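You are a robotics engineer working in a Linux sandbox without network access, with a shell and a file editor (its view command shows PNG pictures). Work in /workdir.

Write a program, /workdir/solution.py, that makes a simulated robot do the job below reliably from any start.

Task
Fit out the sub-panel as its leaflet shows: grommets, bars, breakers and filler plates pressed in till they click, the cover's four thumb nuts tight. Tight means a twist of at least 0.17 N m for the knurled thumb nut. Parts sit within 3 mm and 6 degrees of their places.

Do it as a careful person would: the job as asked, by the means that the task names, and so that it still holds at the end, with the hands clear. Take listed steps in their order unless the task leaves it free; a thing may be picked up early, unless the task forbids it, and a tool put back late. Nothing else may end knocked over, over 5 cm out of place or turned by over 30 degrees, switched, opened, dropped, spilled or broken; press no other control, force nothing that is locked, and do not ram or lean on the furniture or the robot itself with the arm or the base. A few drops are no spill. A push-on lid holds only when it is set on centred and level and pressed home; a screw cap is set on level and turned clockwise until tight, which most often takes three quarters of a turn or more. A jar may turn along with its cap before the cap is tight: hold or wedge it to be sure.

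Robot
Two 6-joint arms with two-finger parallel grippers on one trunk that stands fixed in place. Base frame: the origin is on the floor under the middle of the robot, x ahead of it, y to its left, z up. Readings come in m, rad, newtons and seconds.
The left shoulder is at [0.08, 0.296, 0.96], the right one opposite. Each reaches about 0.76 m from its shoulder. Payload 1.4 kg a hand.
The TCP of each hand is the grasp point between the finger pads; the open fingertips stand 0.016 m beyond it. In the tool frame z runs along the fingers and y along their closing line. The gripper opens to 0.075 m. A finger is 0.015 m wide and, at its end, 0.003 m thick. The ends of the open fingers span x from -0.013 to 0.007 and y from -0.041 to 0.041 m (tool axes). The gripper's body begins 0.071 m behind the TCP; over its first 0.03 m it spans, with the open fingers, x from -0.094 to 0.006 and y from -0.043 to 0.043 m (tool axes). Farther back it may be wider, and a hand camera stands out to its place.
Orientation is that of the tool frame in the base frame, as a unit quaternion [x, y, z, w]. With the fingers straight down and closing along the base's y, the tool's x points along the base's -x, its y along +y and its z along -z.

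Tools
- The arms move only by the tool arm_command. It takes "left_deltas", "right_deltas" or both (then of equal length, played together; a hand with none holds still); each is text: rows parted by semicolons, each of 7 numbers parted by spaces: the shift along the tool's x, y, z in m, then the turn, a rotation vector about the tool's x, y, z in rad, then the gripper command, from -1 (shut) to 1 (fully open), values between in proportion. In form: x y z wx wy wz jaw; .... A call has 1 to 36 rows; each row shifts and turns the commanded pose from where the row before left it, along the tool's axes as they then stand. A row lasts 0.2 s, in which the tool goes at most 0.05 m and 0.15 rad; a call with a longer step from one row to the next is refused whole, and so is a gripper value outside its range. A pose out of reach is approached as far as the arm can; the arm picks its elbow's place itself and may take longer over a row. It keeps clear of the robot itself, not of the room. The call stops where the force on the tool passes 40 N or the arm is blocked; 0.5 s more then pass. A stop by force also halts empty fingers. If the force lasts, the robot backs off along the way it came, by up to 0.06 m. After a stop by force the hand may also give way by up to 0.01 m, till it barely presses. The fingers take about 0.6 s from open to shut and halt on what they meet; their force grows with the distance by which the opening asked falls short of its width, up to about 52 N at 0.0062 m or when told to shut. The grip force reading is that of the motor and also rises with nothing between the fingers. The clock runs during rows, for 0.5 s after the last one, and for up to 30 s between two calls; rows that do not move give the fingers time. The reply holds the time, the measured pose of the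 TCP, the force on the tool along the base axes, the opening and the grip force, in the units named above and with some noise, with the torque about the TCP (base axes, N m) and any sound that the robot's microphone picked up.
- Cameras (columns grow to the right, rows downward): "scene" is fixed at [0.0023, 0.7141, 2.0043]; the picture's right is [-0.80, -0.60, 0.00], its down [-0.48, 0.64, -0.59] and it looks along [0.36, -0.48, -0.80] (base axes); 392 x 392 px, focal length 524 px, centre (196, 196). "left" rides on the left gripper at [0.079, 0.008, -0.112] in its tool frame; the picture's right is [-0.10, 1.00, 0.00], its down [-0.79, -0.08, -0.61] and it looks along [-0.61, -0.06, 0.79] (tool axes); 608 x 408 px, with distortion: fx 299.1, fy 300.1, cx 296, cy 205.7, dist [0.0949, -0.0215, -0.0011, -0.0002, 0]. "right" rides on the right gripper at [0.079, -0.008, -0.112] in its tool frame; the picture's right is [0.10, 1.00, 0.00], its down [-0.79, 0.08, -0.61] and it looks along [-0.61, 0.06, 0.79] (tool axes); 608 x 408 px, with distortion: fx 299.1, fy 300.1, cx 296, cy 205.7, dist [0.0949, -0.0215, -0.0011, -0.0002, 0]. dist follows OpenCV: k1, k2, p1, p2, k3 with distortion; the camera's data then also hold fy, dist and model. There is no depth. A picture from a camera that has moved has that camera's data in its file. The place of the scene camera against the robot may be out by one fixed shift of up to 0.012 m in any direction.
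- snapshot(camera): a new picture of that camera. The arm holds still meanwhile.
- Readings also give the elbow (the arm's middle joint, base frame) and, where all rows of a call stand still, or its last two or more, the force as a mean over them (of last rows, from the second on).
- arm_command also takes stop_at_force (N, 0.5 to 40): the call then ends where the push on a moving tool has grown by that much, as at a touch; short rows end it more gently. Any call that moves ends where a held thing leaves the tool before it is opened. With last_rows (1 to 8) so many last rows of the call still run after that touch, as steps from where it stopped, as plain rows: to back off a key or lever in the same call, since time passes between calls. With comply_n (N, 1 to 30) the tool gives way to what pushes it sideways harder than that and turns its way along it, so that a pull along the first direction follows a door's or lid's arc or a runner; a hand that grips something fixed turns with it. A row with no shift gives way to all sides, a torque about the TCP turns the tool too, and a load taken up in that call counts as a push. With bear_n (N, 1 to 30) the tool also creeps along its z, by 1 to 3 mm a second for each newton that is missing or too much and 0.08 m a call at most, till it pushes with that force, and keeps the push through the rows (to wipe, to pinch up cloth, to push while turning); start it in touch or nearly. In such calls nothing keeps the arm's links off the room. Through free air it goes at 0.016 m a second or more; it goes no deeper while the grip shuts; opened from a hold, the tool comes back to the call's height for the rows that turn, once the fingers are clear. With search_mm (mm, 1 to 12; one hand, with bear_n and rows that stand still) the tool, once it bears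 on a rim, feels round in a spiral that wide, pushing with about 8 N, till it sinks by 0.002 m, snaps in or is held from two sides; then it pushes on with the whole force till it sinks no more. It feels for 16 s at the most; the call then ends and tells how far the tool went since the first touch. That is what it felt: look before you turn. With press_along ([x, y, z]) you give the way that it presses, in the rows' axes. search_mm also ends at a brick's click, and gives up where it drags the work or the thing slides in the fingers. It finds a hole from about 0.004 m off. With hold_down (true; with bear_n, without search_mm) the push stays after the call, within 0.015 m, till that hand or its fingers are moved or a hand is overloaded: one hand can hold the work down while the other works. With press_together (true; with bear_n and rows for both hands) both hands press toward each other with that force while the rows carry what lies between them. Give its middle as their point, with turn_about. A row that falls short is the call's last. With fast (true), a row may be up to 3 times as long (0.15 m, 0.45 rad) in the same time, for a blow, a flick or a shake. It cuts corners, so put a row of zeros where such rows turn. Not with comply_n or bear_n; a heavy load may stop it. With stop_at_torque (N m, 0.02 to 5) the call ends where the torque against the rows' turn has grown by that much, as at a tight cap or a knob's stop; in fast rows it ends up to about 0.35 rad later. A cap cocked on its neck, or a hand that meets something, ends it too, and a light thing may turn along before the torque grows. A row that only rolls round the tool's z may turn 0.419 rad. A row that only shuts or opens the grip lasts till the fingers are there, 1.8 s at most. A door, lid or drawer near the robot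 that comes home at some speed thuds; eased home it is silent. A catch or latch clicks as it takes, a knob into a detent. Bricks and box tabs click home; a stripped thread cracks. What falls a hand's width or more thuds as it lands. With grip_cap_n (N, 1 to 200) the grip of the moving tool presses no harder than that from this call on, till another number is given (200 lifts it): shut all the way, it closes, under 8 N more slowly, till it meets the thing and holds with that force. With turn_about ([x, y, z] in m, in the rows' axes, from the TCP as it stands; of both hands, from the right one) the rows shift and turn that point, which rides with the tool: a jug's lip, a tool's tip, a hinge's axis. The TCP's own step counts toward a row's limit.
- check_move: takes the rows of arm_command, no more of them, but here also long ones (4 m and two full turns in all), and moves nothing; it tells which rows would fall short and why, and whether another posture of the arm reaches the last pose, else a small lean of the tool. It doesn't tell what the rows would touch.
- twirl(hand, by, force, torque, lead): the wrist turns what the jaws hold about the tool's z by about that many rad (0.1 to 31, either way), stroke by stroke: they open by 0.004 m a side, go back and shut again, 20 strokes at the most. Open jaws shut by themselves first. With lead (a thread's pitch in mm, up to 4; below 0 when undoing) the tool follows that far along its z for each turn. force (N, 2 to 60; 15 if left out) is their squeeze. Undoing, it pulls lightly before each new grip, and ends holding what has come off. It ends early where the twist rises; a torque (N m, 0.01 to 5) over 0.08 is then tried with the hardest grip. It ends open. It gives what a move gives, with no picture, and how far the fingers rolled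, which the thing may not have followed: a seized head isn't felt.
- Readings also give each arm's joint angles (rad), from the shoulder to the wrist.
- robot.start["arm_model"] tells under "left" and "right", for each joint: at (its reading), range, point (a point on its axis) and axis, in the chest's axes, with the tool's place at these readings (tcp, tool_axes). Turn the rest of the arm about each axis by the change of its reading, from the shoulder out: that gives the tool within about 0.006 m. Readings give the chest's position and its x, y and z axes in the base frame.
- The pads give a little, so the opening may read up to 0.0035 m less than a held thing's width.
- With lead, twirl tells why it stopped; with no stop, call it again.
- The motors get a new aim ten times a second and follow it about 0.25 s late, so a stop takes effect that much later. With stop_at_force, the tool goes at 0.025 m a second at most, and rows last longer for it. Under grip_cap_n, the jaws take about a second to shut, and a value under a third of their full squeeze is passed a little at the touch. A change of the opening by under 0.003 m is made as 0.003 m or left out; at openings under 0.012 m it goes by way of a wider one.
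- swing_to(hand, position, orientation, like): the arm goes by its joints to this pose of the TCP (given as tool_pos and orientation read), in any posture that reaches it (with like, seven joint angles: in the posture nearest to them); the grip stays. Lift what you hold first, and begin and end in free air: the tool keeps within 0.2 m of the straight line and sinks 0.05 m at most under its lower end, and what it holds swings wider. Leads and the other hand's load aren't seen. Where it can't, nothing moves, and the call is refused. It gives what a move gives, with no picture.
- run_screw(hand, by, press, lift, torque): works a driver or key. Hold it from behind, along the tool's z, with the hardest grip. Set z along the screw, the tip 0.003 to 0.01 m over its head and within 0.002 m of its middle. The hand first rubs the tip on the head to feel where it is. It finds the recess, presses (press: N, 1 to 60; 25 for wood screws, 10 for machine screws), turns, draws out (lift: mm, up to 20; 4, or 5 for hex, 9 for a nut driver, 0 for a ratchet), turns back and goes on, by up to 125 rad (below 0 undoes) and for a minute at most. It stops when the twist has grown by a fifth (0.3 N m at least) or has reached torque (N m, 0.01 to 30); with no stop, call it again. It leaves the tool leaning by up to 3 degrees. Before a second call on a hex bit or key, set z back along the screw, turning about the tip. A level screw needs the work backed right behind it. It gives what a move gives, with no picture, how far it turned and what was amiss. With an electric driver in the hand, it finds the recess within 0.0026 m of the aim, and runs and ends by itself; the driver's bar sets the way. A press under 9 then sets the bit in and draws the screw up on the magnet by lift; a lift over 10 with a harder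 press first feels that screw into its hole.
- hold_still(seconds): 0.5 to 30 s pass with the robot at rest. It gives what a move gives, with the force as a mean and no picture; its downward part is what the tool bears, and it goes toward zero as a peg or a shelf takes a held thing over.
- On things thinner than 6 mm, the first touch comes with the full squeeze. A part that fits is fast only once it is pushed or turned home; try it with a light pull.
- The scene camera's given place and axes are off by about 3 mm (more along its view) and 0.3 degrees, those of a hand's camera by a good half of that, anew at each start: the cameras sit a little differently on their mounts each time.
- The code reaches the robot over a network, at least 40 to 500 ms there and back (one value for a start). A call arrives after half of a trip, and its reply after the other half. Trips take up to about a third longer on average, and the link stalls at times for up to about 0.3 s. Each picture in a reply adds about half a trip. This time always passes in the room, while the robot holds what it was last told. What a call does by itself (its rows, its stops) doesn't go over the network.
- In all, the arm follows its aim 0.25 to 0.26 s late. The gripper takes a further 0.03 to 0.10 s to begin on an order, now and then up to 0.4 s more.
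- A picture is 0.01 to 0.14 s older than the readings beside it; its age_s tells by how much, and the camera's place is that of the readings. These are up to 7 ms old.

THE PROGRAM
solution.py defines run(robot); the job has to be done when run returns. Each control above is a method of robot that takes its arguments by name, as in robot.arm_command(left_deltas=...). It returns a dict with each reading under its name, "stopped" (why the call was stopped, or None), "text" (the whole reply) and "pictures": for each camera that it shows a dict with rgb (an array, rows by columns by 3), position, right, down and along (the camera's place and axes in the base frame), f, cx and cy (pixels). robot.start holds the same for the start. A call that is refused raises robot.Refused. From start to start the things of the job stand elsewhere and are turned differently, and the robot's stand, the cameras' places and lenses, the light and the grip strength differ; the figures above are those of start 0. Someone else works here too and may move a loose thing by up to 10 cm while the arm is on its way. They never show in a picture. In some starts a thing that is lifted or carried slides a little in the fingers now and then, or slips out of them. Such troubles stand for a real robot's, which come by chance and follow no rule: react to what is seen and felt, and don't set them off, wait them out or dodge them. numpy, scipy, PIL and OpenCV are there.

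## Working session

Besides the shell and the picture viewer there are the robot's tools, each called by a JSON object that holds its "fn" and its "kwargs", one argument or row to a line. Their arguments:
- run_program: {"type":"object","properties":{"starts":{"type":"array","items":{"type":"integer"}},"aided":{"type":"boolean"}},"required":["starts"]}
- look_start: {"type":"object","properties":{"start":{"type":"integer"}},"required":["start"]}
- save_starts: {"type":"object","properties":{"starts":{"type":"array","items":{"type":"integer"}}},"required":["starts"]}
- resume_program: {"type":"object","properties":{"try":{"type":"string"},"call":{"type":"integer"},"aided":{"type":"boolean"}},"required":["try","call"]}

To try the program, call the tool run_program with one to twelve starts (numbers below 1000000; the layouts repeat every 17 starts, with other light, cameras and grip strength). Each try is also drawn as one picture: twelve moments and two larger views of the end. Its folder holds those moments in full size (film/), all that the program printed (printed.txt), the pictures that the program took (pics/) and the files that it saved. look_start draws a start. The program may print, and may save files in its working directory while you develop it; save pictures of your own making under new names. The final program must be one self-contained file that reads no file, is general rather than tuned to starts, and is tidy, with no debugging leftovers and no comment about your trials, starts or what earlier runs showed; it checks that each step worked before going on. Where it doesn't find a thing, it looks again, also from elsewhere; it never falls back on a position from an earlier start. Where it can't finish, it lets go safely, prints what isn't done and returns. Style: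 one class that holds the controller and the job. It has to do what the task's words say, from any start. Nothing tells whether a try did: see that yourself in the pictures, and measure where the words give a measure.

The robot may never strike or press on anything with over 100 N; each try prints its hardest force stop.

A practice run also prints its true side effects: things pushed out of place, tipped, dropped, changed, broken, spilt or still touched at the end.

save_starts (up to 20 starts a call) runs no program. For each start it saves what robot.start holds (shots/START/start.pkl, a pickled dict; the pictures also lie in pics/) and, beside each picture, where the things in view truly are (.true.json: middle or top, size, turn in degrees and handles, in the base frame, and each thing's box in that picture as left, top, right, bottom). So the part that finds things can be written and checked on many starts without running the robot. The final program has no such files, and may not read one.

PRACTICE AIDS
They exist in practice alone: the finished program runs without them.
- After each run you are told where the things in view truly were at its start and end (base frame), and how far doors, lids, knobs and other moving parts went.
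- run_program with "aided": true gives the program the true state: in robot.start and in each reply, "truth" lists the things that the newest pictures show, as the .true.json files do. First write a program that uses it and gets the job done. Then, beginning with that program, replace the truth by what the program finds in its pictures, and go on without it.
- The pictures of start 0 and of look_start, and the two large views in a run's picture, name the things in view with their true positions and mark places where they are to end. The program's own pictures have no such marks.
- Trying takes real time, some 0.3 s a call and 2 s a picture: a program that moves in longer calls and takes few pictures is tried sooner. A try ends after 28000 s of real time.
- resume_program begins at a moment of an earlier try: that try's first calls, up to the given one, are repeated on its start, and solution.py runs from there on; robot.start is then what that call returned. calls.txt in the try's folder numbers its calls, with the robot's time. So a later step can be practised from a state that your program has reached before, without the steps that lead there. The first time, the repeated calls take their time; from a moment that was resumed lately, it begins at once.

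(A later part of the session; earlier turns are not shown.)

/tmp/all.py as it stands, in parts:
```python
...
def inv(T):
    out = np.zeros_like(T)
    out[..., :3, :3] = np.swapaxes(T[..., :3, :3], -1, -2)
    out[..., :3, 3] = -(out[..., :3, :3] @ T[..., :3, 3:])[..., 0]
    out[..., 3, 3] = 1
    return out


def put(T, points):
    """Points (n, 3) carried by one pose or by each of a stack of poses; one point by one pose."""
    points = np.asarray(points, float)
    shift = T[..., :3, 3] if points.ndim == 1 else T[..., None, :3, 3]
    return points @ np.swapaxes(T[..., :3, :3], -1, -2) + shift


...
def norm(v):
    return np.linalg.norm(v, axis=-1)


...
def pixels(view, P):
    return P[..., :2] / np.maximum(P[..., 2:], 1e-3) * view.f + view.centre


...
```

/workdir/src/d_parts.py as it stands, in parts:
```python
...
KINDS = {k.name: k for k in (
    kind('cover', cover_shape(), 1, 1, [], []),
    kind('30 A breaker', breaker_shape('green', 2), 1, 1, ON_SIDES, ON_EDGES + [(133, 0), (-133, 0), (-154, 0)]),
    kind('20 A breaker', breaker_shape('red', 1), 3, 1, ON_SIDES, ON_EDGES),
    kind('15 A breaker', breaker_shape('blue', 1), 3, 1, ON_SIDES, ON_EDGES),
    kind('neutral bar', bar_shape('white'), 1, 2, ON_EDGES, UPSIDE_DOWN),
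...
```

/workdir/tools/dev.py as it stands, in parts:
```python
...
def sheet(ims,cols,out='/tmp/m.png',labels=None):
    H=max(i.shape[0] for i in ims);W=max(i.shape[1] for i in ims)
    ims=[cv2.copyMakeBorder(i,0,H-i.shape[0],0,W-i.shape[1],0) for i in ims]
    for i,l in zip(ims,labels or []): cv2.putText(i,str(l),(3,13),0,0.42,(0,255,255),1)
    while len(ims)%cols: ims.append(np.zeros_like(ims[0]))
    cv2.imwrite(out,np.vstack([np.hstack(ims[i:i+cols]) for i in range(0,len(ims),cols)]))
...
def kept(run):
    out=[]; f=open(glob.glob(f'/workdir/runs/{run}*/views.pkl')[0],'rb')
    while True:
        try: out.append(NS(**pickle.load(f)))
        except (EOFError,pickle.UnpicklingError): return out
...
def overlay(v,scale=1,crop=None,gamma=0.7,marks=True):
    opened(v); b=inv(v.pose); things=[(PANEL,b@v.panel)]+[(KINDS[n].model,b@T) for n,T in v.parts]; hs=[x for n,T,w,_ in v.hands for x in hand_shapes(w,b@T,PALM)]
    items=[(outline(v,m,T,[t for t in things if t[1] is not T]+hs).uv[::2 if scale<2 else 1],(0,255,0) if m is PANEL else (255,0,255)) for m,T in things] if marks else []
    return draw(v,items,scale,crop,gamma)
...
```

{"fn": "run_program", "kwargs": {
  "starts": [76,82,64,74,49,50,46,88],
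  "aided": true
}}

```text
start 76: the program ran to its end; ended at 3906 s after 1590 calls; force stops 0; side effects: none; picture: runs/044_start76/film.png
truly, at the start (base frame, m): panel cover middle [0.425, -0.414, 0.751], turned 172.0 degrees; cable grommet middle [0.394, 0.187, 0.75], turned -28.0 degrees; cable grommet middle [0.273, 0.123, 0.75], turned -82.0 degrees; cable grommet middle [0.353, -0.231, 0.75], turned 169.0 degrees; neutral bar middle [0.339, 0.216, 0.751], turned -76.0 degrees; ground bar middle [0.598, 0.468, 0.748], turned 138.0 degrees; twenty amp breaker middle [0.453, 0.377, 0.752], turned 87.0 degrees; fifteen amp breaker middle [0.601, 0.233, 0.752], turned -102.0 degrees; fifteen amp breaker middle [0.575, 0.352, 0.752], turned 169.0 degrees; twenty amp breaker middle [0.416, 0.456, 0.777], turned 63.0 degrees; fifteen amp breaker middle [0.477, 0.178, 0.777], turned -84.0 degrees; twenty amp breaker middle [0.313, 0.433, 0.752], turned -12.0 degrees; thirty amp breaker middle [0.454, 0.274, 0.766], turned -38.0 degrees; knurled thumb nut middle [0.293, 0.062, 0.747], turned -58.0 degrees; knurled thumb nut middle [0.321, -0.096, 0.747], turned -54.0 degrees; knurled thumb nut middle [0.292, -0.025, 0.747], turned 90.0 degrees
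truly, at the end (base frame, m): panel cover middle [0.471, -0.029, 0.835], turned -90.0 degrees; twenty amp breaker middle [0.488, -0.017, 0.81], turned -90.0 degrees; fifteen amp breaker middle [0.488, -0.095, 0.81], turned -90.0 degrees; fifteen amp breaker middle [0.488, -0.069, 0.81], turned -90.0 degrees; twenty amp breaker middle [0.488, 0.036, 0.81], turned -90.0 degrees; fifteen amp breaker middle [0.488, 0.009, 0.81], turned -90.0 degrees; twenty amp breaker middle [0.488, -0.043, 0.81], turned -90.0 degrees; thirty amp breaker middle [0.488, 0.075, 0.81], turned -90.0 degrees; knurled thumb nut middle [0.557, 0.117, 0.833], turned 54.0 degrees; knurled thumb nut middle [0.557, -0.177, 0.833], turned -10.0 degrees; knurled thumb nut middle [0.383, -0.177, 0.833], turned 112.0 degrees; filler plate middle [0.489, -0.121, 0.828], turned -90.0 degrees; filler plate middle [0.489, -0.147, 0.828], turned 90.0 degrees
undone []

start 82: the program ran to its end; ended at 4033 s after 1606 calls; force stops 0; side effects: none; picture: runs/044_start82/film.png
truly, at the start (base frame, m): panel cover middle [0.33, -0.518, 0.751], turned -162.0 degrees; cable grommet middle [0.414, 0.157, 0.75], turned 156.0 degrees; cable grommet middle [0.326, 0.067, 0.75], turned -165.0 degrees; cable grommet middle [0.306, -0.33, 0.75], turned 114.0 degrees; neutral bar middle [0.231, 0.077, 0.748], turned 173.0 degrees; ground bar middle [0.263, 0.281, 0.751], turned -97.0 degrees; twenty amp breaker middle [0.449, 0.07, 0.777], turned 82.0 degrees; fifteen amp breaker middle [0.197, 0.268, 0.752], turned 153.0 degrees; fifteen amp breaker middle [0.467, 0.235, 0.752], turned 103.0 degrees; twenty amp breaker middle [0.355, 0.37, 0.752], turned 78.0 degrees; fifteen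 amp breaker middle [0.432, 0.305, 0.752], turned 134.0 degrees; twenty amp breaker middle [0.326, 0.173, 0.752], turned 100.0 degrees; thirty amp breaker middle [0.485, 0.15, 0.766], turned -89.0 degrees; knurled thumb nut middle [0.19, -0.139, 0.747], turned -19.0 degrees; knurled thumb nut middle [0.236, -0.143, 0.747], turned -91.0 degrees; knurled thumb nut middle [0.19, 0.365, 0.747], turned -22.0 degrees
truly, at the end (base frame, m): panel cover middle [0.37, -0.131, 0.835], turned -90.0 degrees; twenty amp breaker middle [0.388, -0.064, 0.81], turned -90.0 degrees; fifteen amp breaker middle [0.388, -0.195, 0.81], turned -90.0 degrees; fifteen amp breaker middle [0.388, -0.169, 0.81], turned -90.0 degrees; twenty amp breaker middle [0.388, -0.117, 0.81], turned -90.0 degrees; fifteen amp breaker middle [0.388, -0.091, 0.81], turned -90.0 degrees; twenty amp breaker middle [0.388, -0.143, 0.81], turned -90.0 degrees; thirty amp breaker middle [0.388, -0.025, 0.81], turned -90.0 degrees; knurled thumb nut middle [0.283, 0.017, 0.833], turned -44.0 degrees; knurled thumb nut middle [0.283, -0.277, 0.833], turned -160.0 degrees; knurled thumb nut middle [0.457, -0.277, 0.833], turned 121.0 degrees; knurled thumb nut middle [0.457, 0.017, 0.833], turned 67.0 degrees; filler plate middle [0.388, -0.222, 0.828], turned 90.0 degrees; filler plate middle [0.388, -0.249, 0.828], turned -90.0 degrees
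undone []

start 64: the program ran to its end; ended at 3351 s after 1421 calls; force stops 0; side effects: none; picture: runs/044_start64/film.png
truly, at the start (base frame, m): panel cover middle [0.422, -0.434, 0.751], turned 90.0 degrees; cable grommet middle [0.28, 0.361, 0.75], turned -55.0 degrees; cable grommet middle [0.262, -0.073, 0.75], turned 176.0 degrees; cable grommet middle [0.329, -0.039, 0.75], turned -117.0 degrees; neutral bar middle [0.395, 0.209, 0.748], turned -178.0 degrees; ground bar middle [0.28, 0.184, 0.748], turned -123.0 degrees; twenty amp breaker middle [0.598, 0.15, 0.752], turned -91.0 degrees; fifteen amp breaker middle [0.564, 0.402, 0.752], turned -151.0 degrees; fifteen amp breaker middle [0.511, 0.263, 0.752], turned -163.0 degrees; twenty amp breaker middle [0.619, 0.325, 0.753], turned -134.0 degrees; fifteen amp breaker middle [0.381, 0.159, 0.777], turned -100.0 degrees; twenty amp breaker middle [0.299, 0.064, 0.752], turned 15.0 degrees; thirty amp breaker middle [0.457, 0.402, 0.766], turned -145.0 degrees; knurled thumb nut middle [0.319, -0.128, 0.747], turned -33.0 degrees; knurled thumb nut middle [0.281, -0.197, 0.747], turned -1.0 degrees; knurled thumb nut middle [0.26, -0.138, 0.747], turned 130.0 degrees
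truly, at the end (base frame, m): panel cover middle [0.469, -0.079, 0.835], turned -90.0 degrees; twenty amp breaker middle [0.488, -0.067, 0.81], turned -90.0 degrees; fifteen amp breaker middle [0.488, -0.119, 0.81], turned -90.0 degrees; fifteen amp breaker middle [0.488, -0.145, 0.81], turned -90.0 degrees; twenty amp breaker middle [0.488, -0.014, 0.81], turned -90.0 degrees; fifteen amp breaker middle [0.488, -0.041, 0.81], turned -90.0 degrees; twenty amp breaker middle [0.488, -0.093, 0.81], turned -90.0 degrees; thirty amp breaker middle [0.488, 0.025, 0.81], turned -89.0 degrees; knurled thumb nut middle [0.557, 0.067, 0.833], turned -55.0 degrees; knurled thumb nut middle [0.383, -0.227, 0.833], turned 173.0 degrees; knurled thumb nut middle [0.557, -0.227, 0.833], turned 7.0 degrees; knurled thumb nut middle [0.383, 0.067, 0.833], turned -3.0 degrees; filler plate middle [0.487, -0.171, 0.828], turned 90.0 degrees; filler plate middle [0.487, -0.197, 0.828], turned -90.0 degrees
undone []

start 74: the program ran to its end; ended at 3030 s after 1423 calls; force stops 0; side effects: none; picture: runs/044_start74/film.png
truly, at the start (base frame, m): panel cover middle [0.368, -0.357, 0.751], turned 13.0 degrees; cable grommet middle [0.32, 0.493, 0.75], turned 137.0 degrees; cable grommet middle [0.289, -0.171, 0.75], turned 81.0 degrees; cable grommet middle [0.204, 0.077, 0.75], turned -67.0 degrees; neutral bar middle [0.323, 0.344, 0.748], turned 103.0 degrees; ground bar middle [0.422, 0.469, 0.748], turned 134.0 degrees; twenty amp breaker middle [0.507, 0.194, 0.777], turned -121.0 degrees; fifteen amp breaker middle [0.482, 0.257, 0.777], turned -95.0 degrees; fifteen amp breaker middle [0.528, 0.34, 0.752], turned -112.0 degrees; twenty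 amp breaker middle [0.529, 0.443, 0.752], turned -160.0 degrees; fifteen amp breaker middle [0.242, 0.015, 0.752], turned 56.0 degrees; twenty amp breaker middle [0.285, 0.192, 0.752], turned 32.0 degrees; thirty amp breaker middle [0.408, 0.349, 0.766], turned 82.0 degrees; knurled thumb nut middle [0.287, -0.036, 0.747], turned 99.0 degrees; knurled thumb nut middle [0.209, -0.148, 0.747], turned 167.0 degrees; knurled thumb nut middle [0.202, -0.048, 0.747], turned -14.0 degrees
truly, at the end (base frame, m): panel cover middle [0.42, -0.029, 0.835], turned -90.0 degrees; twenty amp breaker middle [0.438, 0.036, 0.81], turned -90.0 degrees; fifteen amp breaker middle [0.438, 0.009, 0.81], turned -90.0 degrees; fifteen amp breaker middle [0.438, -0.069, 0.81], turned -90.0 degrees; twenty amp breaker middle [0.438, -0.017, 0.81], turned -90.0 degrees; fifteen amp breaker middle [0.438, -0.095, 0.809], turned -90.0 degrees; twenty amp breaker middle [0.438, -0.043, 0.81], turned -90.0 degrees; thirty amp breaker middle [0.438, 0.075, 0.81], turned -90.0 degrees; knurled thumb nut middle [0.507, 0.117, 0.833], turned -19.0 degrees; knurled thumb nut middle [0.507, -0.177, 0.833], turned -153.0 degrees; knurled thumb nut middle [0.333, -0.177, 0.833], turned -160.0 degrees; knurled thumb nut middle [0.333, 0.117, 0.833], turned 76.0 degrees; filler plate middle [0.438, -0.146, 0.828], turned 90.0 degrees; filler plate middle [0.438, -0.12, 0.828], turned 91.0 degrees
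undone []

start 49: the program ran to its end; ended at 3730 s after 1558 calls; force stops 0; side effects: none; picture: runs/044_start49/film.png
truly, at the start (base frame, m): panel cover middle [0.377, -0.39, 0.751], turned -7.0 degrees; cable grommet middle [0.248, 0.046, 0.75], turned -110.0 degrees; cable grommet middle [0.225, 0.234, 0.75], turned -156.0 degrees; cable grommet middle [0.567, 0.174, 0.75], turned 52.0 degrees; neutral bar middle [0.305, 0.282, 0.751], turned -90.0 degrees; ground bar middle [0.412, 0.486, 0.748], turned -92.0 degrees; twenty amp breaker middle [0.509, 0.263, 0.777], turned -99.0 degrees; fifteen amp breaker middle [0.525, 0.357, 0.752], turned 142.0 degrees; fifteen amp breaker middle [0.548, 0.511, 0.752], turned 39.0 degrees; twenty amp breaker middle [0.502, 0.426, 0.777], turned -90.0 degrees; fifteen amp breaker middle [0.383, 0.245, 0.752], turned 40.0 degrees; twenty amp breaker middle [0.233, 0.476, 0.752], turned 30.0 degrees; thirty amp breaker middle [0.416, 0.366, 0.777], turned -98.0 degrees; knurled thumb nut middle [0.287, 0.193, 0.747], turned 4.0 degrees; knurled thumb nut middle [0.254, -0.135, 0.747], turned 116.0 degrees; knurled thumb nut middle [0.269, -0.06, 0.747], turned 176.0 degrees
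truly, at the end (base frame, m): panel cover middle [0.42, 0.021, 0.835], turned -90.0 degrees; twenty amp breaker middle [0.438, 0.007, 0.81], turned -90.0 degrees; fifteen amp breaker middle [0.438, -0.045, 0.81], turned -90.0 degrees; fifteen amp breaker middle [0.438, -0.019, 0.81], turned -90.0 degrees; twenty amp breaker middle [0.438, 0.086, 0.81], turned -90.0 degrees; fifteen amp breaker middle [0.438, 0.059, 0.81], turned -89.0 degrees; twenty amp breaker middle [0.438, 0.033, 0.81], turned -89.0 degrees; thirty amp breaker middle [0.438, 0.125, 0.81], turned -90.0 degrees; knurled thumb nut middle [0.507, 0.167, 0.833], turned -54.0 degrees; knurled thumb nut middle [0.507, -0.127, 0.833], turned 10.0 degrees; knurled thumb nut middle [0.333, -0.127, 0.833], turned -47.0 degrees; knurled thumb nut middle [0.333, 0.167, 0.833], turned -94.0 degrees; filler plate middle [0.438, -0.097, 0.828], turned 90.0 degrees; filler plate middle [0.438, -0.071, 0.828], turned 90.0 degrees
undone []

start 50: the program ran to its end; ended at 2999 s after 1465 calls; force stops 0; side effects: none; picture: runs/044_start50/film.png
truly, at the start (base frame, m): panel cover middle [0.404, -0.319, 0.751], turned -2.0 degrees; cable grommet middle [0.288, 0.089, 0.75], turned -91.0 degrees; cable grommet middle [0.287, 0.02, 0.75], turned -146.0 degrees; neutral bar middle [0.226, 0.263, 0.748], turned 71.0 degrees; ground bar middle [0.401, 0.387, 0.748], turned 71.0 degrees; twenty amp breaker middle [0.553, 0.207, 0.777], turned -118.0 degrees; fifteen amp breaker middle [0.552, 0.304, 0.752], turned -89.0 degrees; fifteen amp breaker middle [0.317, 0.512, 0.752], turned 49.0 degrees; twenty amp breaker middle [0.447, 0.285, 0.752], turned -174.0 degrees; fifteen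 amp breaker middle [0.257, 0.356, 0.752], turned 117.0 degrees; twenty amp breaker middle [0.332, 0.256, 0.752], turned 41.0 degrees; thirty amp breaker middle [0.44, 0.504, 0.766], turned -86.0 degrees; knurled thumb nut middle [0.212, 0.01, 0.747], turned -82.0 degrees; knurled thumb nut middle [0.193, 0.159, 0.747], turned 148.0 degrees; knurled thumb nut middle [0.243, 0.136, 0.747], turned -46.0 degrees; filler plate middle [0.257, 0.415, 0.749], turned -75.0 degrees
truly, at the end (base frame, m): panel cover middle [0.42, 0.021, 0.835], turned -90.0 degrees; thirty amp breaker middle [0.438, 0.125, 0.81], turned -90.0 degrees; knurled thumb nut middle [0.507, 0.167, 0.833], turned -177.0 degrees; knurled thumb nut middle [0.507, -0.127, 0.833], turned -34.0 degrees; knurled thumb nut middle [0.333, -0.127, 0.833], turned 148.0 degrees; filler plate middle [0.438, -0.097, 0.828], turned -90.0 degrees
undone []

start 46: the program ran to its end; ended at 6000 s after 1907 calls; force stops 0; side effects: none; picture: runs/044_start46/film.png
truly, at the start (base frame, m): panel cover middle [0.402, -0.5, 0.751], turned 73.0 degrees; cable grommet middle [0.332, -0.034, 0.75], turned 110.0 degrees; cable grommet middle [0.338, -0.258, 0.75], turned 142.0 degrees; cable grommet middle [0.272, -0.018, 0.75], turned -104.0 degrees; neutral bar middle [0.304, 0.09, 0.748], turned 165.0 degrees; ground bar middle [0.296, 0.34, 0.748], turned -153.0 degrees; twenty amp breaker middle [0.597, 0.061, 0.777], turned -134.0 degrees; fifteen amp breaker middle [0.538, 0.143, 0.752], turned 56.0 degrees; fifteen amp breaker middle [0.305, 0.161, 0.752], turned 0.0 degrees; twenty amp breaker middle [0.572, 0.293, 0.752], turned 176.0 degrees; fifteen amp breaker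 middle [0.436, 0.22, 0.752], turned -88.0 degrees; twenty amp breaker middle [0.399, 0.124, 0.752], turned 35.0 degrees; thirty amp breaker middle [0.448, 0.364, 0.766], turned 161.0 degrees; knurled thumb nut middle [0.311, -0.082, 0.747], turned 94.0 degrees; knurled thumb nut middle [0.301, -0.196, 0.747], turned -162.0 degrees; knurled thumb nut middle [0.326, -0.145, 0.747], turned 174.0 degrees
truly, at the end (base frame, m): panel cover middle [0.402, -0.5, 0.751], turned 73.0 degrees; cable grommet middle [0.551, -0.055, 0.764], turned 79.0 degrees; cable grommet middle [0.696, -0.083, 0.755], turned 81.0 degrees; neutral bar middle [0.383, -0.024, 0.774], turned 85.0 degrees; ground bar middle [0.435, -0.206, 0.77], turned -90.0 degrees; twenty amp breaker middle [0.488, -0.064, 0.81], turned -90.0 degrees; fifteen amp breaker middle [0.535, -0.226, 0.788], turned -180.0 degrees; fifteen amp breaker middle [0.488, -0.091, 0.81], turned -90.0 degrees; twenty amp breaker middle [0.488, -0.117, 0.81], turned -90.0 degrees; fifteen amp breaker middle [0.278, 0.109, 0.777], turned -1.0 degrees; twenty amp breaker middle [0.491, -0.171, 0.791], turned -83.0 degrees; thirty amp breaker middle [0.488, -0.025, 0.81], turned -90.0 degrees; knurled thumb nut middle [0.299, 0.029, 0.747], turned -90.0 degrees; filler plate middle [0.315, 0.247, 0.749], turned 58.0 degrees; filler plate middle [0.454, 0.267, 0.749], turned -103.0 degrees
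crash

start 88: the program ran to its end; ended at 2804 s after 987 calls; force stops 16, the hardest at 60 N; side effects: none; picture: runs/044_start88/film.png
truly, at the start (base frame, m): panel cover middle [0.525, -0.555, 0.751], turned -89.0 degrees; cable grommet middle [0.258, -0.146, 0.75], turned -67.0 degrees; cable grommet middle [0.307, -0.413, 0.75], turned -76.0 degrees; cable grommet middle [0.32, -0.252, 0.75], turned 82.0 degrees; neutral bar middle [0.309, 0.313, 0.748], turned -71.0 degrees; ground bar middle [0.398, 0.297, 0.748], turned 92.0 degrees; twenty amp breaker middle [0.609, -0.037, 0.777], turned -175.0 degrees; fifteen amp breaker middle [0.554, 0.11, 0.752], turned -136.0 degrees; fifteen amp breaker middle [0.364, 0.216, 0.752], turned 123.0 degrees; twenty amp breaker middle [0.587, 0.232, 0.752], turned 14.0 degrees; fifteen amp breaker middle [0.427, 0.108, 0.752], turned -12.0 degrees; twenty amp breaker middle [0.483, 0.323, 0.752], turned 90.0 degrees; thirty amp breaker middle [0.462, 0.237, 0.766], turned 49.0 degrees; knurled thumb nut middle [0.316, -0.106, 0.747], turned -117.0 degrees; knurled thumb nut middle [0.373, -0.531, 0.747], turned 87.0 degrees; knurled thumb nut middle [0.32, -0.481, 0.747], turned 33.0 degrees
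truly, at the end (base frame, m): panel cover middle [0.525, -0.555, 0.751], turned -89.0 degrees; cable grommet middle [0.258, -0.146, 0.75], turned -67.0 degrees; cable grommet middle [0.32, -0.252, 0.75], turned 82.0 degrees; neutral bar middle [0.397, -0.153, 0.781], turned 118.0 degrees; ground bar middle [0.38, -0.24, 0.77], turned 90.0 degrees; twenty amp breaker middle [0.488, -0.167, 0.81], turned -90.0 degrees; fifteen amp breaker middle [0.554, 0.11, 0.752], turned -136.0 degrees; fifteen amp breaker middle [0.366, 0.075, 0.752], turned 61.0 degrees; twenty amp breaker middle [0.488, -0.114, 0.81], turned -90.0 degrees; fifteen amp breaker middle [0.488, -0.141, 0.81], turned -89.0 degrees; twenty amp breaker middle [0.44, -0.239, 0.789], turned 0.0 degrees; thirty amp breaker middle [0.488, -0.075, 0.81], turned -91.0 degrees; knurled thumb nut middle [0.316, -0.106, 0.747], turned -117.0 degrees; knurled thumb nut middle [0.373, -0.531, 0.747], turned 87.0 degrees; knurled thumb nut middle [0.32, -0.481, 0.747], turned 33.0 degrees; knurled thumb nut middle [0.355, 0.167, 0.747], turned 95.0 degrees
undone [3, 4, 10]
```

```bash
cd /workdir
tools/rs 044; tools/r tools/u4.py "['044_start46','044_start88']" 2>&1 | tail -3; cat tools/r
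```

```text
044_start46 0:True/2 3:False/7 5:True/2 6:True/3 9:True/2 7:True/2 4:False/7 [1907 6000] mem 404 cpu 2715.91321348
044_start49 2:True/2 5:True/2 8:True/3 [1558 3730] mem 360 cpu 368.74727118
044_start50 1:True/2 [1465 2999] mem 296 cpu 185.193294165
044_start64 [1421 3351] mem 320 cpu 153.753006464
044_start74 [1423 3030] mem 326 cpu 185.105641604
044_start76 15:True/2 16:True/2 [1590 3906] mem 300 cpu 252.110011956
044_start82 3:True/2 9:True/2 [1606 4033] mem 306 cpu 354.585421619
044_start88 0:True/2 3:False/7 5:True/3 6:True/2 9:True/3 7:True/2 4:False/7 10:False/7 [987 2804] mem 429 cpu 1007.757002673
#!/bin/bash
# run a script from stdin with dev imported
cd /workdir/tools; f=/workdir/tools/_tmp$$.py; (echo "from dev import *"; cat) > $f; python3 $f "$@"; rm $f
```

```bash
cd /workdir; tools/sg 044_start49 2,5,8 | cut -c1-330; echo ---50; tools/sg 044_start50 1 | cut -c1-330; echo ---76; tools/sg 044_start76 15,16 | sed 's/| nudged[^|]*//g' | cut -c1-330; echo ---82; tools/sg 044_start82 3,9 | cut -c1-330
```

```text
122 pick grommet left d1 v0.29 >seat ease 0.39 (.57 .175) | FORGET grommet (.57 .175) v24 | SEARCH 2 | hunted grommet (.57 .175) (.04 .04) 0.63 38
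131 pick grommet left d1 v0.13 >seat ease 0.17 (.57 .175)
    ... 2 more alike
134 ASIDE 20 A left v1.01 extra 0 (.512 .264)
148 SETBACK hole 3 stopped in row 6 (left hand): the held thing left the tool; the commanded pose is now the measured one | FORGET 20 A (.242 .007) v29 | SEARCH 3 | hunted 20 A (.268 -.019) (-0.96 .01) 0.46 38 | hunted 20 A (.269 -.018) (-0.97 .02) 0.44 30
162 pick grommet left d2 v0.03 >seat ease 0.04 (.571 .176)
    ... 1 more alike
162 ASIDE grommet left v0.44 extra 2 (.571 .176)
175 pick grommet left d0 v0.78 >seat ease 0.93 (.242 .169) | seat left d0 v0.88 | dn 0.4 0.0 1.1 | nudged [0. 0.] [-0.1 -0.7] [0.89 -0.04 -0.46] 1.0 | click14 | SEARCH 8
325 pick 30 A left d0 v0.78 >seat ease 0.99 (.418 .368)
334 SETBACK slots 1 and 2 stopped in row 5 (left hand): the held thing left the tool; the commanded pose is now the measured | FORGET 30 A (.408 .365) v63 | SEARCH 3 | hunted 20 A (.269 -.019) (-0.98 .02) 0.41 4 | hunted 20 A (.269 -.018) (-0.97 .03) 0.42 11 | hunted 30 A (.406 .365) [-0. 0.01 1.] 0.60 279
348 pick 30 A left d0 v0.76 >seat ease 0.99 (.406 .365) | seat left d0 v0.99 | ends [91, -16] | ends [89, -23] | dn 0.1 0.8 0.2 | nudged [0. 0.] [1. -0.3] [0.51 -0.03 -0.86] 0.2 | click20
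380 pick 20 A left d0 v0.63 >seat ease 0.99 (.502 .428)
469 SETBACK slot 6 no 20 A within reach | SEARCH 8 | hunted 20 A (.268 -.019) (-0.97 .01) 0.51 79 | hunted 20 A (.268 -.019) (-0.97 .01) 0.45 29
499 SETBACK slot 6 no 20 A within reach | SEARCH 12 | hunted 20 A (.268 -.019) (-0.97 .01) 0.50 99 | hunted 20 A (.269 -.016) (-0.97 -.01) 0.56 119 | found 15 A (.386 .245) 0.60 33318 | found 15 A (.526 .361) 0.57 20723 | found 15 A (.549 .516) 0.72 15214
538 pick 20 A left d2 v0.07 >hand over ease 0.34 (.269 -.016)
541 pick 20 A left d2 v0.04 >stand ease 0.86 (.268 -.02) | T-4
553 stand left d2 v0.07
560 pick 20 A left d1 v0.15 >stand ease 0.79 (.4 .371)
569 stand left d1 v0.23
576 pick 20 A left d1 v0.21 >seat ease 0.98 (.341 .33) | seat left d0 v0.83 | ends [49, 5] | ends [49, 4] | dn -0.4 -0.4 0.4 | nudged [0. 0.] [-1. 0.1] [0.57 -0.02 -0.82] 0.5 | click20
616 pick 15 A left d1 v0.12 >hand over ease 0.78 (.387 .246)
---50
78 pick grommet right d1 v0.18 >stand ease 0.45 (.281 .093) | seat right d0 v0.20 | dn 1.2 -0.1 2.1 | nudged [0. 0.] [-0.6 -0.4] [-0.39 0.15 -0.91] 2.1 | dn 2.5 -0.1 1.5 | nudged [0.5 0.] [-0. -2.4] [-0.39 0.15 -0.91] 1.6 | dn 0.5 -0.4 1.4 | nudged [-1. 0.5] [-1.7 0.1] [-0.39 0.15 -0.91] 1.4
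148 FAILED hole 2
149 stand right d1 v0.39
156 pick grommet right d0 v0.66 >seat ease 0.87 (.262 -.491) | seat right d0 v0.82 | dn -2.9 2.9 8.8 | nudged [0. 0.] [1.6 2.1] [0.87 0.4 -0.29] 9.2 | dn -0.2 0.3 0.7 | nudged [-1.5 -0.5] [-0.5 -0.5] [0.87 0.4 -0.29] 0.7 | click20
204 pick grommet right d1 v0.16 >stand ease 0.41 (.283 .025)
---76
wound 6.3 True
1033 pick nut right d0 v1.01 >seat ease 1.00 (.321 -.093) | seat right d0 v1.00
1045 SETBACK stud 3 stopped in row 6 (right hand): the held thing left the tool; the commanded pose is now the measured one | FORGET nut (.32 -.123) v108 | SEARCH 3 | hunted nut (.304 -.105) [0.58 0.81 -0.01] 0.50 23 | hunted nut (.304 -.107) [0.37 0.93 -0.02] 0.49 19 | found nut (.303 -.106) 0.54 2245
1059 pick nut right d0 v0.64 >seat ease 0.74 (.339 .019) | seat right d0 v0.92 | dn 0.8 1.0 17.5 | dn -1.2 0.7 6.7 | arc right 240 lean 0 | wound 6.2 True
1213 pick nut left d2 v0.00 >hand over ease 0.22 (.303 -.106)
wound 6.2 True
1213 pick nut left d2 v0.00 >hand over ease 0.22 (.303 -.106)
    ... 1 more alike
1227 hand over left d2 v0.01 | seat right d2 v0.00
1246 pick nut right d1 v0.18 >hand over ease 0.94 (.282 -.01) | FORGET nut (.282 -.01) v127 | SEARCH 2 | hunted nut (.282 -.008) [-0.01 0.02 -1.] 0.47 9 | hunted nut (.282 -.009) [-0.01 -0.02 -1.] 0.37 -4
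1258 SETBACK stud 4 no nut within reach | SEARCH 8 | hunted nut (.282 -.01) [0. 0. -1.] 0.31 -15 | hunted nut (.281 -.008) [0.01 0.02 -1.] 0.54 21
1286 pick nut right d1 v0.11 >hand over ease 0.70 (.281 -.008) | FORGET nut (.281 -.008) v144 | SEARCH 2 | hunted nut (.282 -.009) [-0. -0.03 -1.] 0.37 -5 | hunted nut (.282 -.008) [0.05 -0. -1.] 0.50 13
1298 pick nut right d2 v0.06 >hand over ease 0.36 (.282 -.008)
1306 hand over right d1 v0.15 | seat left d0 v0.95 | dn 2.0 -2.2 8.5 | arc left 135 lean 30 | wound 6.4 True
1478 pick filler plate left d1 v0.18 >stand ease 1.00 (.297 .341)
---82
151 ASIDE neutral bar left v0.50 extra 4 (.224 .074) | closed 0.0/22.0 | FORGET neutral bar (.223 .073) v28
162 SETBACK the white seat the fingers missed the part | SEARCH 3 | hunted neutral bar (.278 .087) [0. -0.97 -0.24] 0.62 127
168 ASIDE neutral bar left v0.73 extra 2 (.278 .087)
    ... 2 more alike
216 PUSH nut right v0.32 (.223 -.255) (-0.001 -.096) 0.011 | pushed (-0.9 -.2) | pushed [1.6 1.7 0.5] | pushed [1.7 1.2 1.3] | pushed [0.3 1.7 0.2] | pushed [-0.9 1.5 -0.4] | pushed [-1.6 0.2 -0.] | pushed [-2.7 0.5 -1.5] | pushed [-0.8 1.4 -0.2] | pushed [-1.3 0.1 -0.2] | FORGET nut (.223 -.346) v38 | SEARCH 3 | hunted nut (.22
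249 PUSH nut left v0.25 (.226 -.146) (.002 .236) 0.011 | pushed [-2.9 -3.1 0.3] | pushed [-0.4 -2.6 1.4] | pushed [0.7 -2. -0.2] | pushed [-1.6 -0.3 0.5] | pushed [-2.1 -0.6 0.4] | pushed (-0.5 -.7) | pushed [-1.9 0.4 -0.3] | pushed [-1.5 -0.4 -0.1] | pushed (-0.3 .1) | pushed [-0.4 0.8 -0.5] | pushed [-0.1 -1. -0.5] | FORGET nu
282 PUSH nut left v0.33 (.227 -.022) (.001 .116) 0.011 | pushed [-1. -0.8 -2.2] | pushed [0.2 -1.6 -1.7] | pushed [-0.6 1.5 0.] | pushed [-1. -0.7 0.8] | pushed [-1.3 -0.4 0.3] | pushed [-0.8 -0.3 -0.5] | pushed [0.5 0.2 -1.2] | pushed [0. 0.5 0.8] | pushed (-0.2 .2) | pushed [-1.5 -1.2 0.4] | FORGET nut (.228 .088) v52 | SEARCH
318 PUSH filler plate left v0.15 (.178 -.065) (.001 .156) 0.011 | pushed [-0.1 -2.5 -0.8] | pushed (-0.7 .8) | pushed [-0.8 -1.4 0.9] | pushed [-0.4 -1.2 0.5] | pushed [0.5 -1.8 0.5] | pushed [-0.7 -2.2 0.6] | pushed (-0.8 .6) | FORGET filler plate (.178 .006) v59 | SEARCH 3 | hunted filler plate (.18 -.008) (-0.04 -.01) 0.53 58
349 PUSH filler plate left v0.21 (.18 -.009) (.001 .136) 0.011 | pushed [0.8 1.2 -0.] | pushed [0.1 -2.5 0.5] | pushed [-3. 1.5 -1.2] | pushed [-1. 0.4 0.5] | pushed [-0.8 -1.5 0.7] | pushed [-0.1 1. -0.2] | pushed [-0.8 0. -0.9] | FORGET filler plate (.18 .065) v66 | SEARCH 3 | hunted filler plate (.17 .054) [-0.04 0. 1.] 0.61 
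370 ASIDE filler plate right v0.40 extra 0 (.17 .054)
373 ASIDE filler plate left v0.35 extra 0 (.17 .055) | T-4
390 PUSH nut left v0.13 (.18 -.141) (.002 .216) 0.011 | pushed [-0.4 -1.8 -1.1] | pushed [-0.3 -2.6 1.1] | pushed (.4 -.6) | pushed [-0.3 -2.5 1.3] | pushed [-2.5 -2.8 -0.8] | pushed [-3.4 1.5 -0.6] | pushed [-1. 0.7 -0.3] | pushed [-1.7 -0.8 0.4] | pushed [-0.1 -1. 0.2] | pushed [-1.1 0.2 0.2] | pushed [-2.8 0.3 -0.6] | FORGET 
424 PUSH nut left v0.24 (.179 -.022) (.001 .096) 0.011 | pushed [0.9 -2.3 0.1] | pushed [-0.2 -2.9 -0.2] | pushed [-1.3 -0.5 0.8] | pushed [-0.1 -1. 0.9] | pushed [-1.1 -1.2 -0.8] | pushed [-1.4 0.2 -0.6] | pushed [-0.8 0.2 -0.1] | pushed [-0.7 0.4 -0.1] | FORGET nut (.179 .067) v81 | SEARCH 3 | hunted nut (.181 .067) (-0.02 .01
455 pick neutral bar left d1 v0.12 >hand over ease 0.53 (.319 .271)
467 hand over left d1 v0.25 | seat right d0 v0.96 | dn -0.7 0.2 1.7 | nudged [0. 0.] [0.1 0.6] [-0.05 0.78 -0.62] 1.9 | click20
510 pick ground bar left d0 v0.86 >seat ease 0.97 (.257 .278)
761 pick 15 A left d1 v0.17 >hand over ease 0.73 (.429 .302)
773 hand over left d1 v0.23
790 SETBACK slot 4 the other hand missed the part
790 hand over left d1 v0.22 | seat right d0 v0.83 | ends [69, 26] | ends [66, 23] | dn -0.4 0.2 2.5 | nudged [0. 0.] [-2.2 -0.2] [0.63 0.03 -0.77] 2.3 | click25
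852 pick 15 A left d1 v0.31 >hand over ease 0.80 (.463 .23)
```

```bash
cd /workdir/tools; timeout 250 python3 u4.py "['044_start46','044_start88']" 2>&1 | tail -3
```

```text
(no output)
```

```bash
cd /workdir; grep -n "view\|hunted\|FORGET\|recheck" runs/044_start76/log.txt | awk -F'[][]' '{split($2,a," "); if (a[1]>=1236 && a[1]<=1300) print}' | cut -d: -f2- | cut -c1-110 | head -40; tools/r <<'EOF'
ims=[];lab=[]
for run,g,ids in (('044_start49',(0.268,-0.019,0.76),(30,33,34,35,80,82)),('044_start76',(0.282,-0.009,0.747),(126,127,128,130,131,144))):
    V=kept(run)
    for i in ids:
        v=V[i]; u=pixels(v,put(inv(v.pose),np.array(g))); u=np.clip(u,(70,55),(538,353))
        ims.append(overlay(v,2,(u[0]-70,u[1]-55,u[0]+70,u[1]+55),marks=False)); lab.append(f'{run[-2:]} {i} {v.tag}')
sheet(ims,6,labels=lab)
EOF
```

```text
[1240 2945]    view 125 taken
[1246 2962]    view 126 stood
[1246 2962]    recheck thumb nut 0.40 61/304 [ 0.2 -1.4 -0.2] [-0.  0. -0.]
[1248 2967]    view 127 inspect
[1248 2967]    recheck thumb nut 0.27 66/304 [-1.  -0.4 -0.1] [-0. -0.  0.]
[1248 2967] FORGET thumb nut [ 0.282 -0.01   0.75 ]
[1250 2973]    view 128 search
[1252 2979]    view 129 search
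[1252 2979] hunted thumb nut [ 0.282 -0.008  0.745] [-0.01  0.02 -1.  ] 0.47 9
[1254 2991]    view 130 close
[1256 2995]    view 131 close
[1258 3001]    view 132 close
[1258 3001] hunted thumb nut [ 0.282 -0.009  0.745] [-0.01 -0.02 -1.  ] 0.37 -4
[1261 3020]    view 133 search
[1264 3033]    view 134 search
[1267 3044]    view 135 search
[1270 3056]    view 136 search
[1273 3067]    view 137 search
[1275 3074]    view 138 search
[1278 3083]    view 139 search
[1280 3090]    view 140 search
[1280 3090] hunted thumb nut [ 0.282 -0.01   0.747] [ 0.  0. -1.] 0.31 -15
[1282 3104]    view 141 close
[1284 3110]    view 142 close
[1286 3117]    view 143 close
[1286 3117] hunted thumb nut [ 0.281 -0.008  0.746] [ 0.01  0.02 -1.  ] 0.54 21
[1288 3130]    view 144 inspect
[1288 3130]    recheck thumb nut 0.21 50/304 [ 0.5 -1.1 -0.1] [-0.  0. -0.]
[1288 3130] FORGET thumb nut [ 0.281 -0.008  0.746]
[1290 3136]    view 145 search
[1292 3143]    view 146 search
[1292 3143] hunted thumb nut [ 0.282 -0.009  0.745] [-0.   -0.03 -1.  ] 0.37 -5
[1294 3154]    view 147 close
[1296 3161]    view 148 close
[1298 3165]    view 149 close
[1298 3165] hunted thumb nut [ 0.282 -0.008  0.745] [ 0.05 -0.   -1.  ] 0.50 13
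[1300 3181]    view 150 inspect
[1300 3181]    recheck thumb nut 0.24 45/304 [-0.5 -0.4 -0. ] [-0.  0. -0.]
```

View /tmp/m.png

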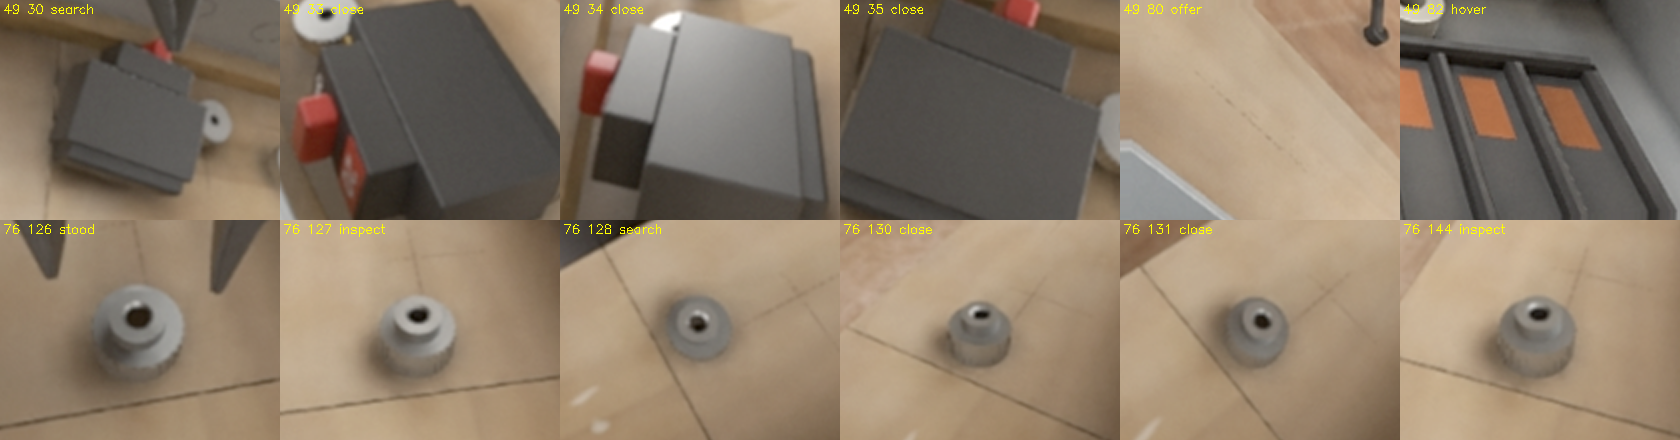

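```bash
cd /workdir; grep -n "def nut_shape" -A10 src/d_parts.py | cut -c1-200;  grep -n "thumb nut" src/d_parts.py | cut -c1-220; grep -n "^def fit(" -A42 src/b_vision.py | cut -c1-200; tools/r <<'EOF'
ims=[];lab=[]
for run,g,ids in (('044_start49',(0.268,-0.019,0.76),(30,33,34)),('044_start76',(0.282,-0.009,0.747),(126,127,144))):
    V=kept(run)
    last=[v for v in V if any(norm(put(T,KINDS[n].middle)-g)<0.012 for n,T in v.parts)][-3]
    for i in ids:
        v=V[i]; v.parts=[(n,T) for n,T in last.parts if norm(put(T,KINDS[n].middle)-g)<0.06] if '49' in run else v.parts
        k=1.5 if '49' in run else 5; w=np.array([250,190])/k
        u=pixels(v,put(inv(v.pose),np.array(g))); u=np.clip(u,w,(608,408)-w)
        ims.append(overlay(v,k,(*(u-w),*(u+w)))); lab.append(f'{run[-2:]} {i} {v.tag}')
sheet(ims,3,labels=lab)
EOF
```

```text
28:def nut_shape():
29-    return shape([rod('metal', (0, 0), 14.7, (0, 5)), rod('metal', (0, 0), 24, (5, 15), sides=32),
30-                  rod('black', (0, 0), 6.6, (15, 15.1))])
31-
32-
33-def filler_shape():
34-    return shape([box('black', 24.2, 47.6, (0, 7), foot=1.7, step=2), box('black', 25, 54, (7, 9), step=2),
35-                  box('black', 11, 28.8, (9, 19), top=0.8, step=2)])
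36-
37-
38-def cover_shape():
78:    kind('thumb nut', nut_shape(), 4, 0, [], UPSIDE_DOWN + [(90, 0)]))}
94:            'grommet': [(Y, 4, 27, (9, 21))], 'thumb nut': [(Y, 4, 24, (5, 15))]}[name]
167:           *(task('thumb nut', f'stud {i + 1}', *at, RIM + 1.5) for i, at in enumerate(STUDS)),
195:def fit(view, model, T, others=(), prior=None, reaches=(8, 5, 3, 2, 1.5), centre=None):
196-    """Draw a model's pose in the camera's frame onto the picture's edges; None if too little of it shows."""
197-    prior = stiffness(0.02, 0.2) if prior is None else prior
198-    back = inv(T if centre is None else centre)
199-    for reach in reaches:
200-        marks = outline(view, model, T, others)
201-        if len(marks.idx) < 10:
202-            return None
203-        for _ in range(3):
204-            offset, sure = matches(view, marks, pixels(view, put(T, marks.pts)), reach)
205-            J, away, d = jacobian(view, T, marks), twist(back @ T), np.zeros(6)
206-            for scale in (reach, reach / 2, reach / 3):
207-                w = sure / (1 + ((offset - J @ d) / scale) ** 2) ** 2 / 4
208-                info = J.T @ (J * w[:, None])
209-                d = np.linalg.solve(info + prior, J.T @ (w * offset) - prior @ away)
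210-            T = T @ untwist(d)
211-    good = sure * np.exp(-0.5 * ((offset - J @ d) / 0.7) ** 2)
212-    return NS(T=T, info=info, score=good.mean(), count=len(good), marks=marks, good=good)
213-
214-
215-def stiffness(shift, turn, at=np.eye(4)):
216-    """The information matrix of a pose that is known to within these spreads at a frame that it carries."""
217-    carry = np.kron(np.eye(2), at[:3, :3].T) @ np.block([[np.eye(3), np.cross(at[:3, 3], np.eye(3))], [np.zeros((3, 3)), np.eye(3)]])
218-    return carry.T @ np.diag(1 / np.r_[np.resize(shift, 3), np.resize(turn, 3)] ** 2) @ carry
219-
220-
221-# Lightness, warmth and greenness of each paint against the table's wood, and their spreads.
222-LOOKS = dict(wood=((-0.05, 0, 0), (0.22, 0.06, 0.015)), board=((-0.34, 0.12, 0.02), (0.2, 0.07, 0.017)),
223-             steel=((-0.1, -0.33, -0.025), (0.34, 0.08, 0.013)), black=((-0.55, -0.32, -0.022), (0.42, 0.1, 0.013)),
224-             hole=((-1.3, 0.1, -0.01), (0.25, 0.15, 0.035)), copper=((-0.1, 0.35, -0.06), (0.35, 0.18, 0.035)),
225-             white=((0.42, -0.28, -0.013), (0.3, 0.07, 0.012)), metal=((0.2, -0.33, -0.02), (0.28, 0.07, 0.012)),
226-             green=((-0.45, -0.33, 0.33), (0.5, 0.14, 0.12)), red=((-0.2, 0.42, -0.35), (0.45, 0.26, 0.11)),
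227-             blue=((-0.15, -0.97, -0.08), (0.4, 0.25, 0.035)), brass=((0, 0.37, 0.16), (0.4, 0.12, 0.05)),
228-             yellow=((0, 0.55, 0.23), (0.27, 0.22, 0.08)), hand=((-0.8, -0.2, -0.02), (0.25, 0.09, 0.015)))
229-COARSE = 2
230-
231-
232-def coarse_pixels(view):
233-    return grid(np.arange(0, view.size[1], COARSE), np.arange(0, view.size[0], COARSE))[:, ::-1].astype(float)
234-
235-
236-def tones(view):
237-    """Lightness, warmth and greenness of each pixel of a coarse grid."""Traceback (most recent call last):
  File "/workdir/tools/_tmp17120.py", line 5, in <module>
    last=[v for v in V if any(norm(put(T,KINDS[n].middle)-g)<0.012 for n,T in v.parts)][-3]
         ~~~~~~~~~~~~~~~~~~~~~~~~~~~~~~~~~~~~~~~~~~~~~~~~~~~~~~~~~~~~~~~~~~~~~~~~~~~~~~^^^^
IndexError: list index out of range
```

View /tmp/m.png

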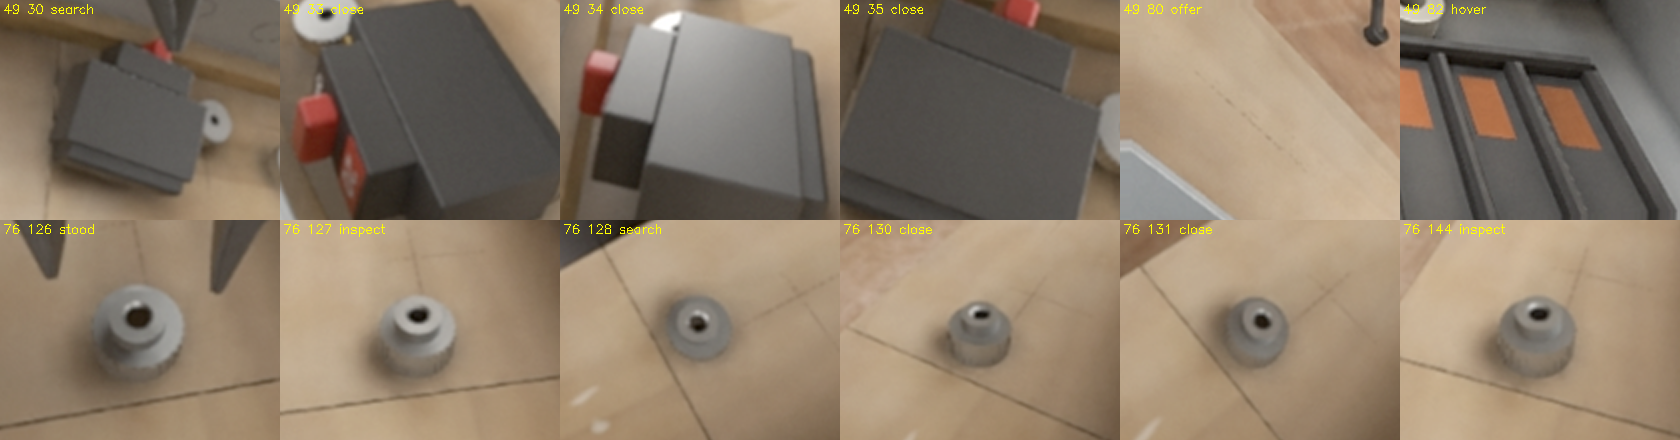

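```bash
cd /workdir; grep -n "^def outline(" -A62 src/b_vision.py | cut -c1-200 | head -75; tools/r <<'EOF'
ims=[];lab=[]
for run,g,ids in (('044_start49',(0.268,-0.019,0.76),(30,33,34)),('044_start76',(0.282,-0.009,0.747),(126,127,144))):
    V=kept(run)
    near=lambda v,r:[(n,T) for n,T in v.parts if norm(put(T,KINDS[n].middle)-g)<r]
    last=[v for v in V if near(v,0.02)]
    for i in ids:
        v=V[i]; v.parts=near(last[-1],0.06) if '49' in run else v.parts
        k=1.5 if '49' in run else 5; w=np.array([250,190])/k
        u=pixels(v,put(inv(v.pose),np.array(g))); u=np.clip(u,w,(608,408)-w)
        ims.append(overlay(v,k,(*(u-w),*(u+w)))); lab.append(f'{run[-2:]} {i} {v.tag}')
sheet(ims,3,labels=lab)
EOF
```

```text
140:def outline(view, model, T, others=()):
141-    """The edge marks of a model that the camera can see, with the colour step expected across each."""
142-    m, R = model.marks, T[:3, :3]
143-    P = put(T, m[:, :3])
144-    front_a, front_b = (m[:, 6:9] @ R.T * P).sum(1) < 0, (m[:, 9:] @ R.T * P).sum(1) < 0
145-    smooth = (m[:, 6:9] * m[:, 9:]).sum(1) > 0.85
146-    uv = pixels(view, P)
147-    inside = (P[:, Z] > 0.02) & (uv > 3).all(1) & (uv < view.size - 4).all(1)
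148-    idx = np.flatnonzero(np.where(smooth, front_a != front_b, front_a | front_b) & inside)
149-    idx = idx[view.valid[uv[idx, 1].astype(int), uv[idx, 0].astype(int)]]
150-    P, uv = P[idx], uv[idx]
151-    along = pixels(view, P + m[idx, 3:6] @ R.T * 1e-3) - uv
152-    span = norm(along) + 1e-9
153-    normal = along[:, ::-1] * (-1, 1) / span[:, None]
154-    hit = cast([(model, T), *others], rays_at(view, np.vstack([uv + normal * d for d in (-0.15, 0.15, -2, 2)])))
155-    thing, owner, depth, paint, face = (a.reshape(4, len(idx), *a.shape[1:])
156-                                        for a in (hit.thing, hit.solid, hit.depth, hit.paint, hit.normal))
157-    before = depth < P[:, Z] - 0.002
158-    own = ((thing[:2] == 0) & (owner[:2] == model.owner[idx]) & (np.abs(depth[:2] - P[:, Z]) < 0.002)).any(0)
159-    covered = before[:2].any(0) | ((thing[2:] != 0) & before[2:]).any(0)
160-    differs = (paint[2] != paint[3]) | ((face[2] * face[3]).sum(1) < 0.8) | (np.abs(depth[2] - depth[3]) > 0.012)
161-    clean = (paint[0] == paint[2]) & (paint[1] == paint[3])
162-    keep = own & ~covered & differs & clean & (span > 0.25e-3 * view.f / P[:, Z])
163-    step = np.where((paint[2:] >= 0).all(0)[:, None], TINT[paint[3]] - TINT[paint[2]], 0) @ OPPONENT.T
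164-    return NS(idx=idx[keep], pts=m[idx[keep], :3], normal=normal[keep], step=step[keep], uv=uv[keep],
165-              vague=(paint[2:] == ANY).any(0)[keep])
166-
167-
168-def matches(view, marks, uv, reach):
169-    """For each mark: how far across its edge the picture's edge lies, and how sure that is.
170-
171-    A lens blurs light, not its logarithm, so each profile is bent back; it keeps its span."""
172-    t = np.arange(-reach - 1.5, reach + 1.6, 0.5)
173-    profile = sample(view.log, uv[:, None] + marks.normal[:, None] * t[:, None])
174-    span = np.ptp(profile, axis=1, keepdims=True) + 1e-3
175-    profile = np.exp(1.4 * (profile - profile.max(1, keepdims=True))) * span / -np.expm1(-1.4 * span) @ OPPONENT.T
176-    slope, t = profile[:, 2:] - profile[:, :-2], t[1:-1]
177-    size = norm(marks.step)[:, None]
178-    signed = np.maximum((slope * (marks.step / (size + 1e-9))[:, None]).sum(2), 0)
179-    r = np.where(size > 0.45, signed, np.where(marks.vague[:, None], norm(slope), np.abs(slope[..., 0])))
180-    peak = (r[:, 1:-1] >= r[:, :-2]) & (r[:, 1:-1] > r[:, 2:])
181-    merit = peak * np.sqrt(r[:, 1:-1]) * np.exp(-0.5 * (t[1:-1] / (0.8 * reach)) ** 2)
182-    k, found = merit.argmax(1) + 1, merit.max(1) > 0
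183-    a, b, c = (r[np.arange(len(k)), k + d] for d in (-1, 0, 1))
184-    offset = t[k] + 0.25 * (a - c) / np.minimum(a - 2 * b + c, -1e-6)
185-    return found * offset, found * b ** 2 / (b ** 2 + 0.04 ** 2)
186-
187-
188-def jacobian(view, T, marks):
189-    """Pixels across each edge per small shift and turn of the model in its own axes."""
190-    P = put(T, marks.pts)
191-    g = np.c_[marks.normal, -(marks.normal * P[:, :2]).sum(1) / P[:, Z]] * (view.f / P[:, 2:]) @ T[:3, :3]
192-    return np.c_[g, np.cross(marks.pts, g)]
193-
194-
195-def fit(view, model, T, others=(), prior=None, reaches=(8, 5, 3, 2, 1.5), centre=None):
196-    """Draw a model's pose in the camera's frame onto the picture's edges; None if too little of it shows."""
197-    prior = stiffness(0.02, 0.2) if prior is None else prior
198-    back = inv(T if centre is None else centre)
199-    for reach in reaches:
200-        marks = outline(view, model, T, others)
201-        if len(marks.idx) < 10:
202-            return None
```

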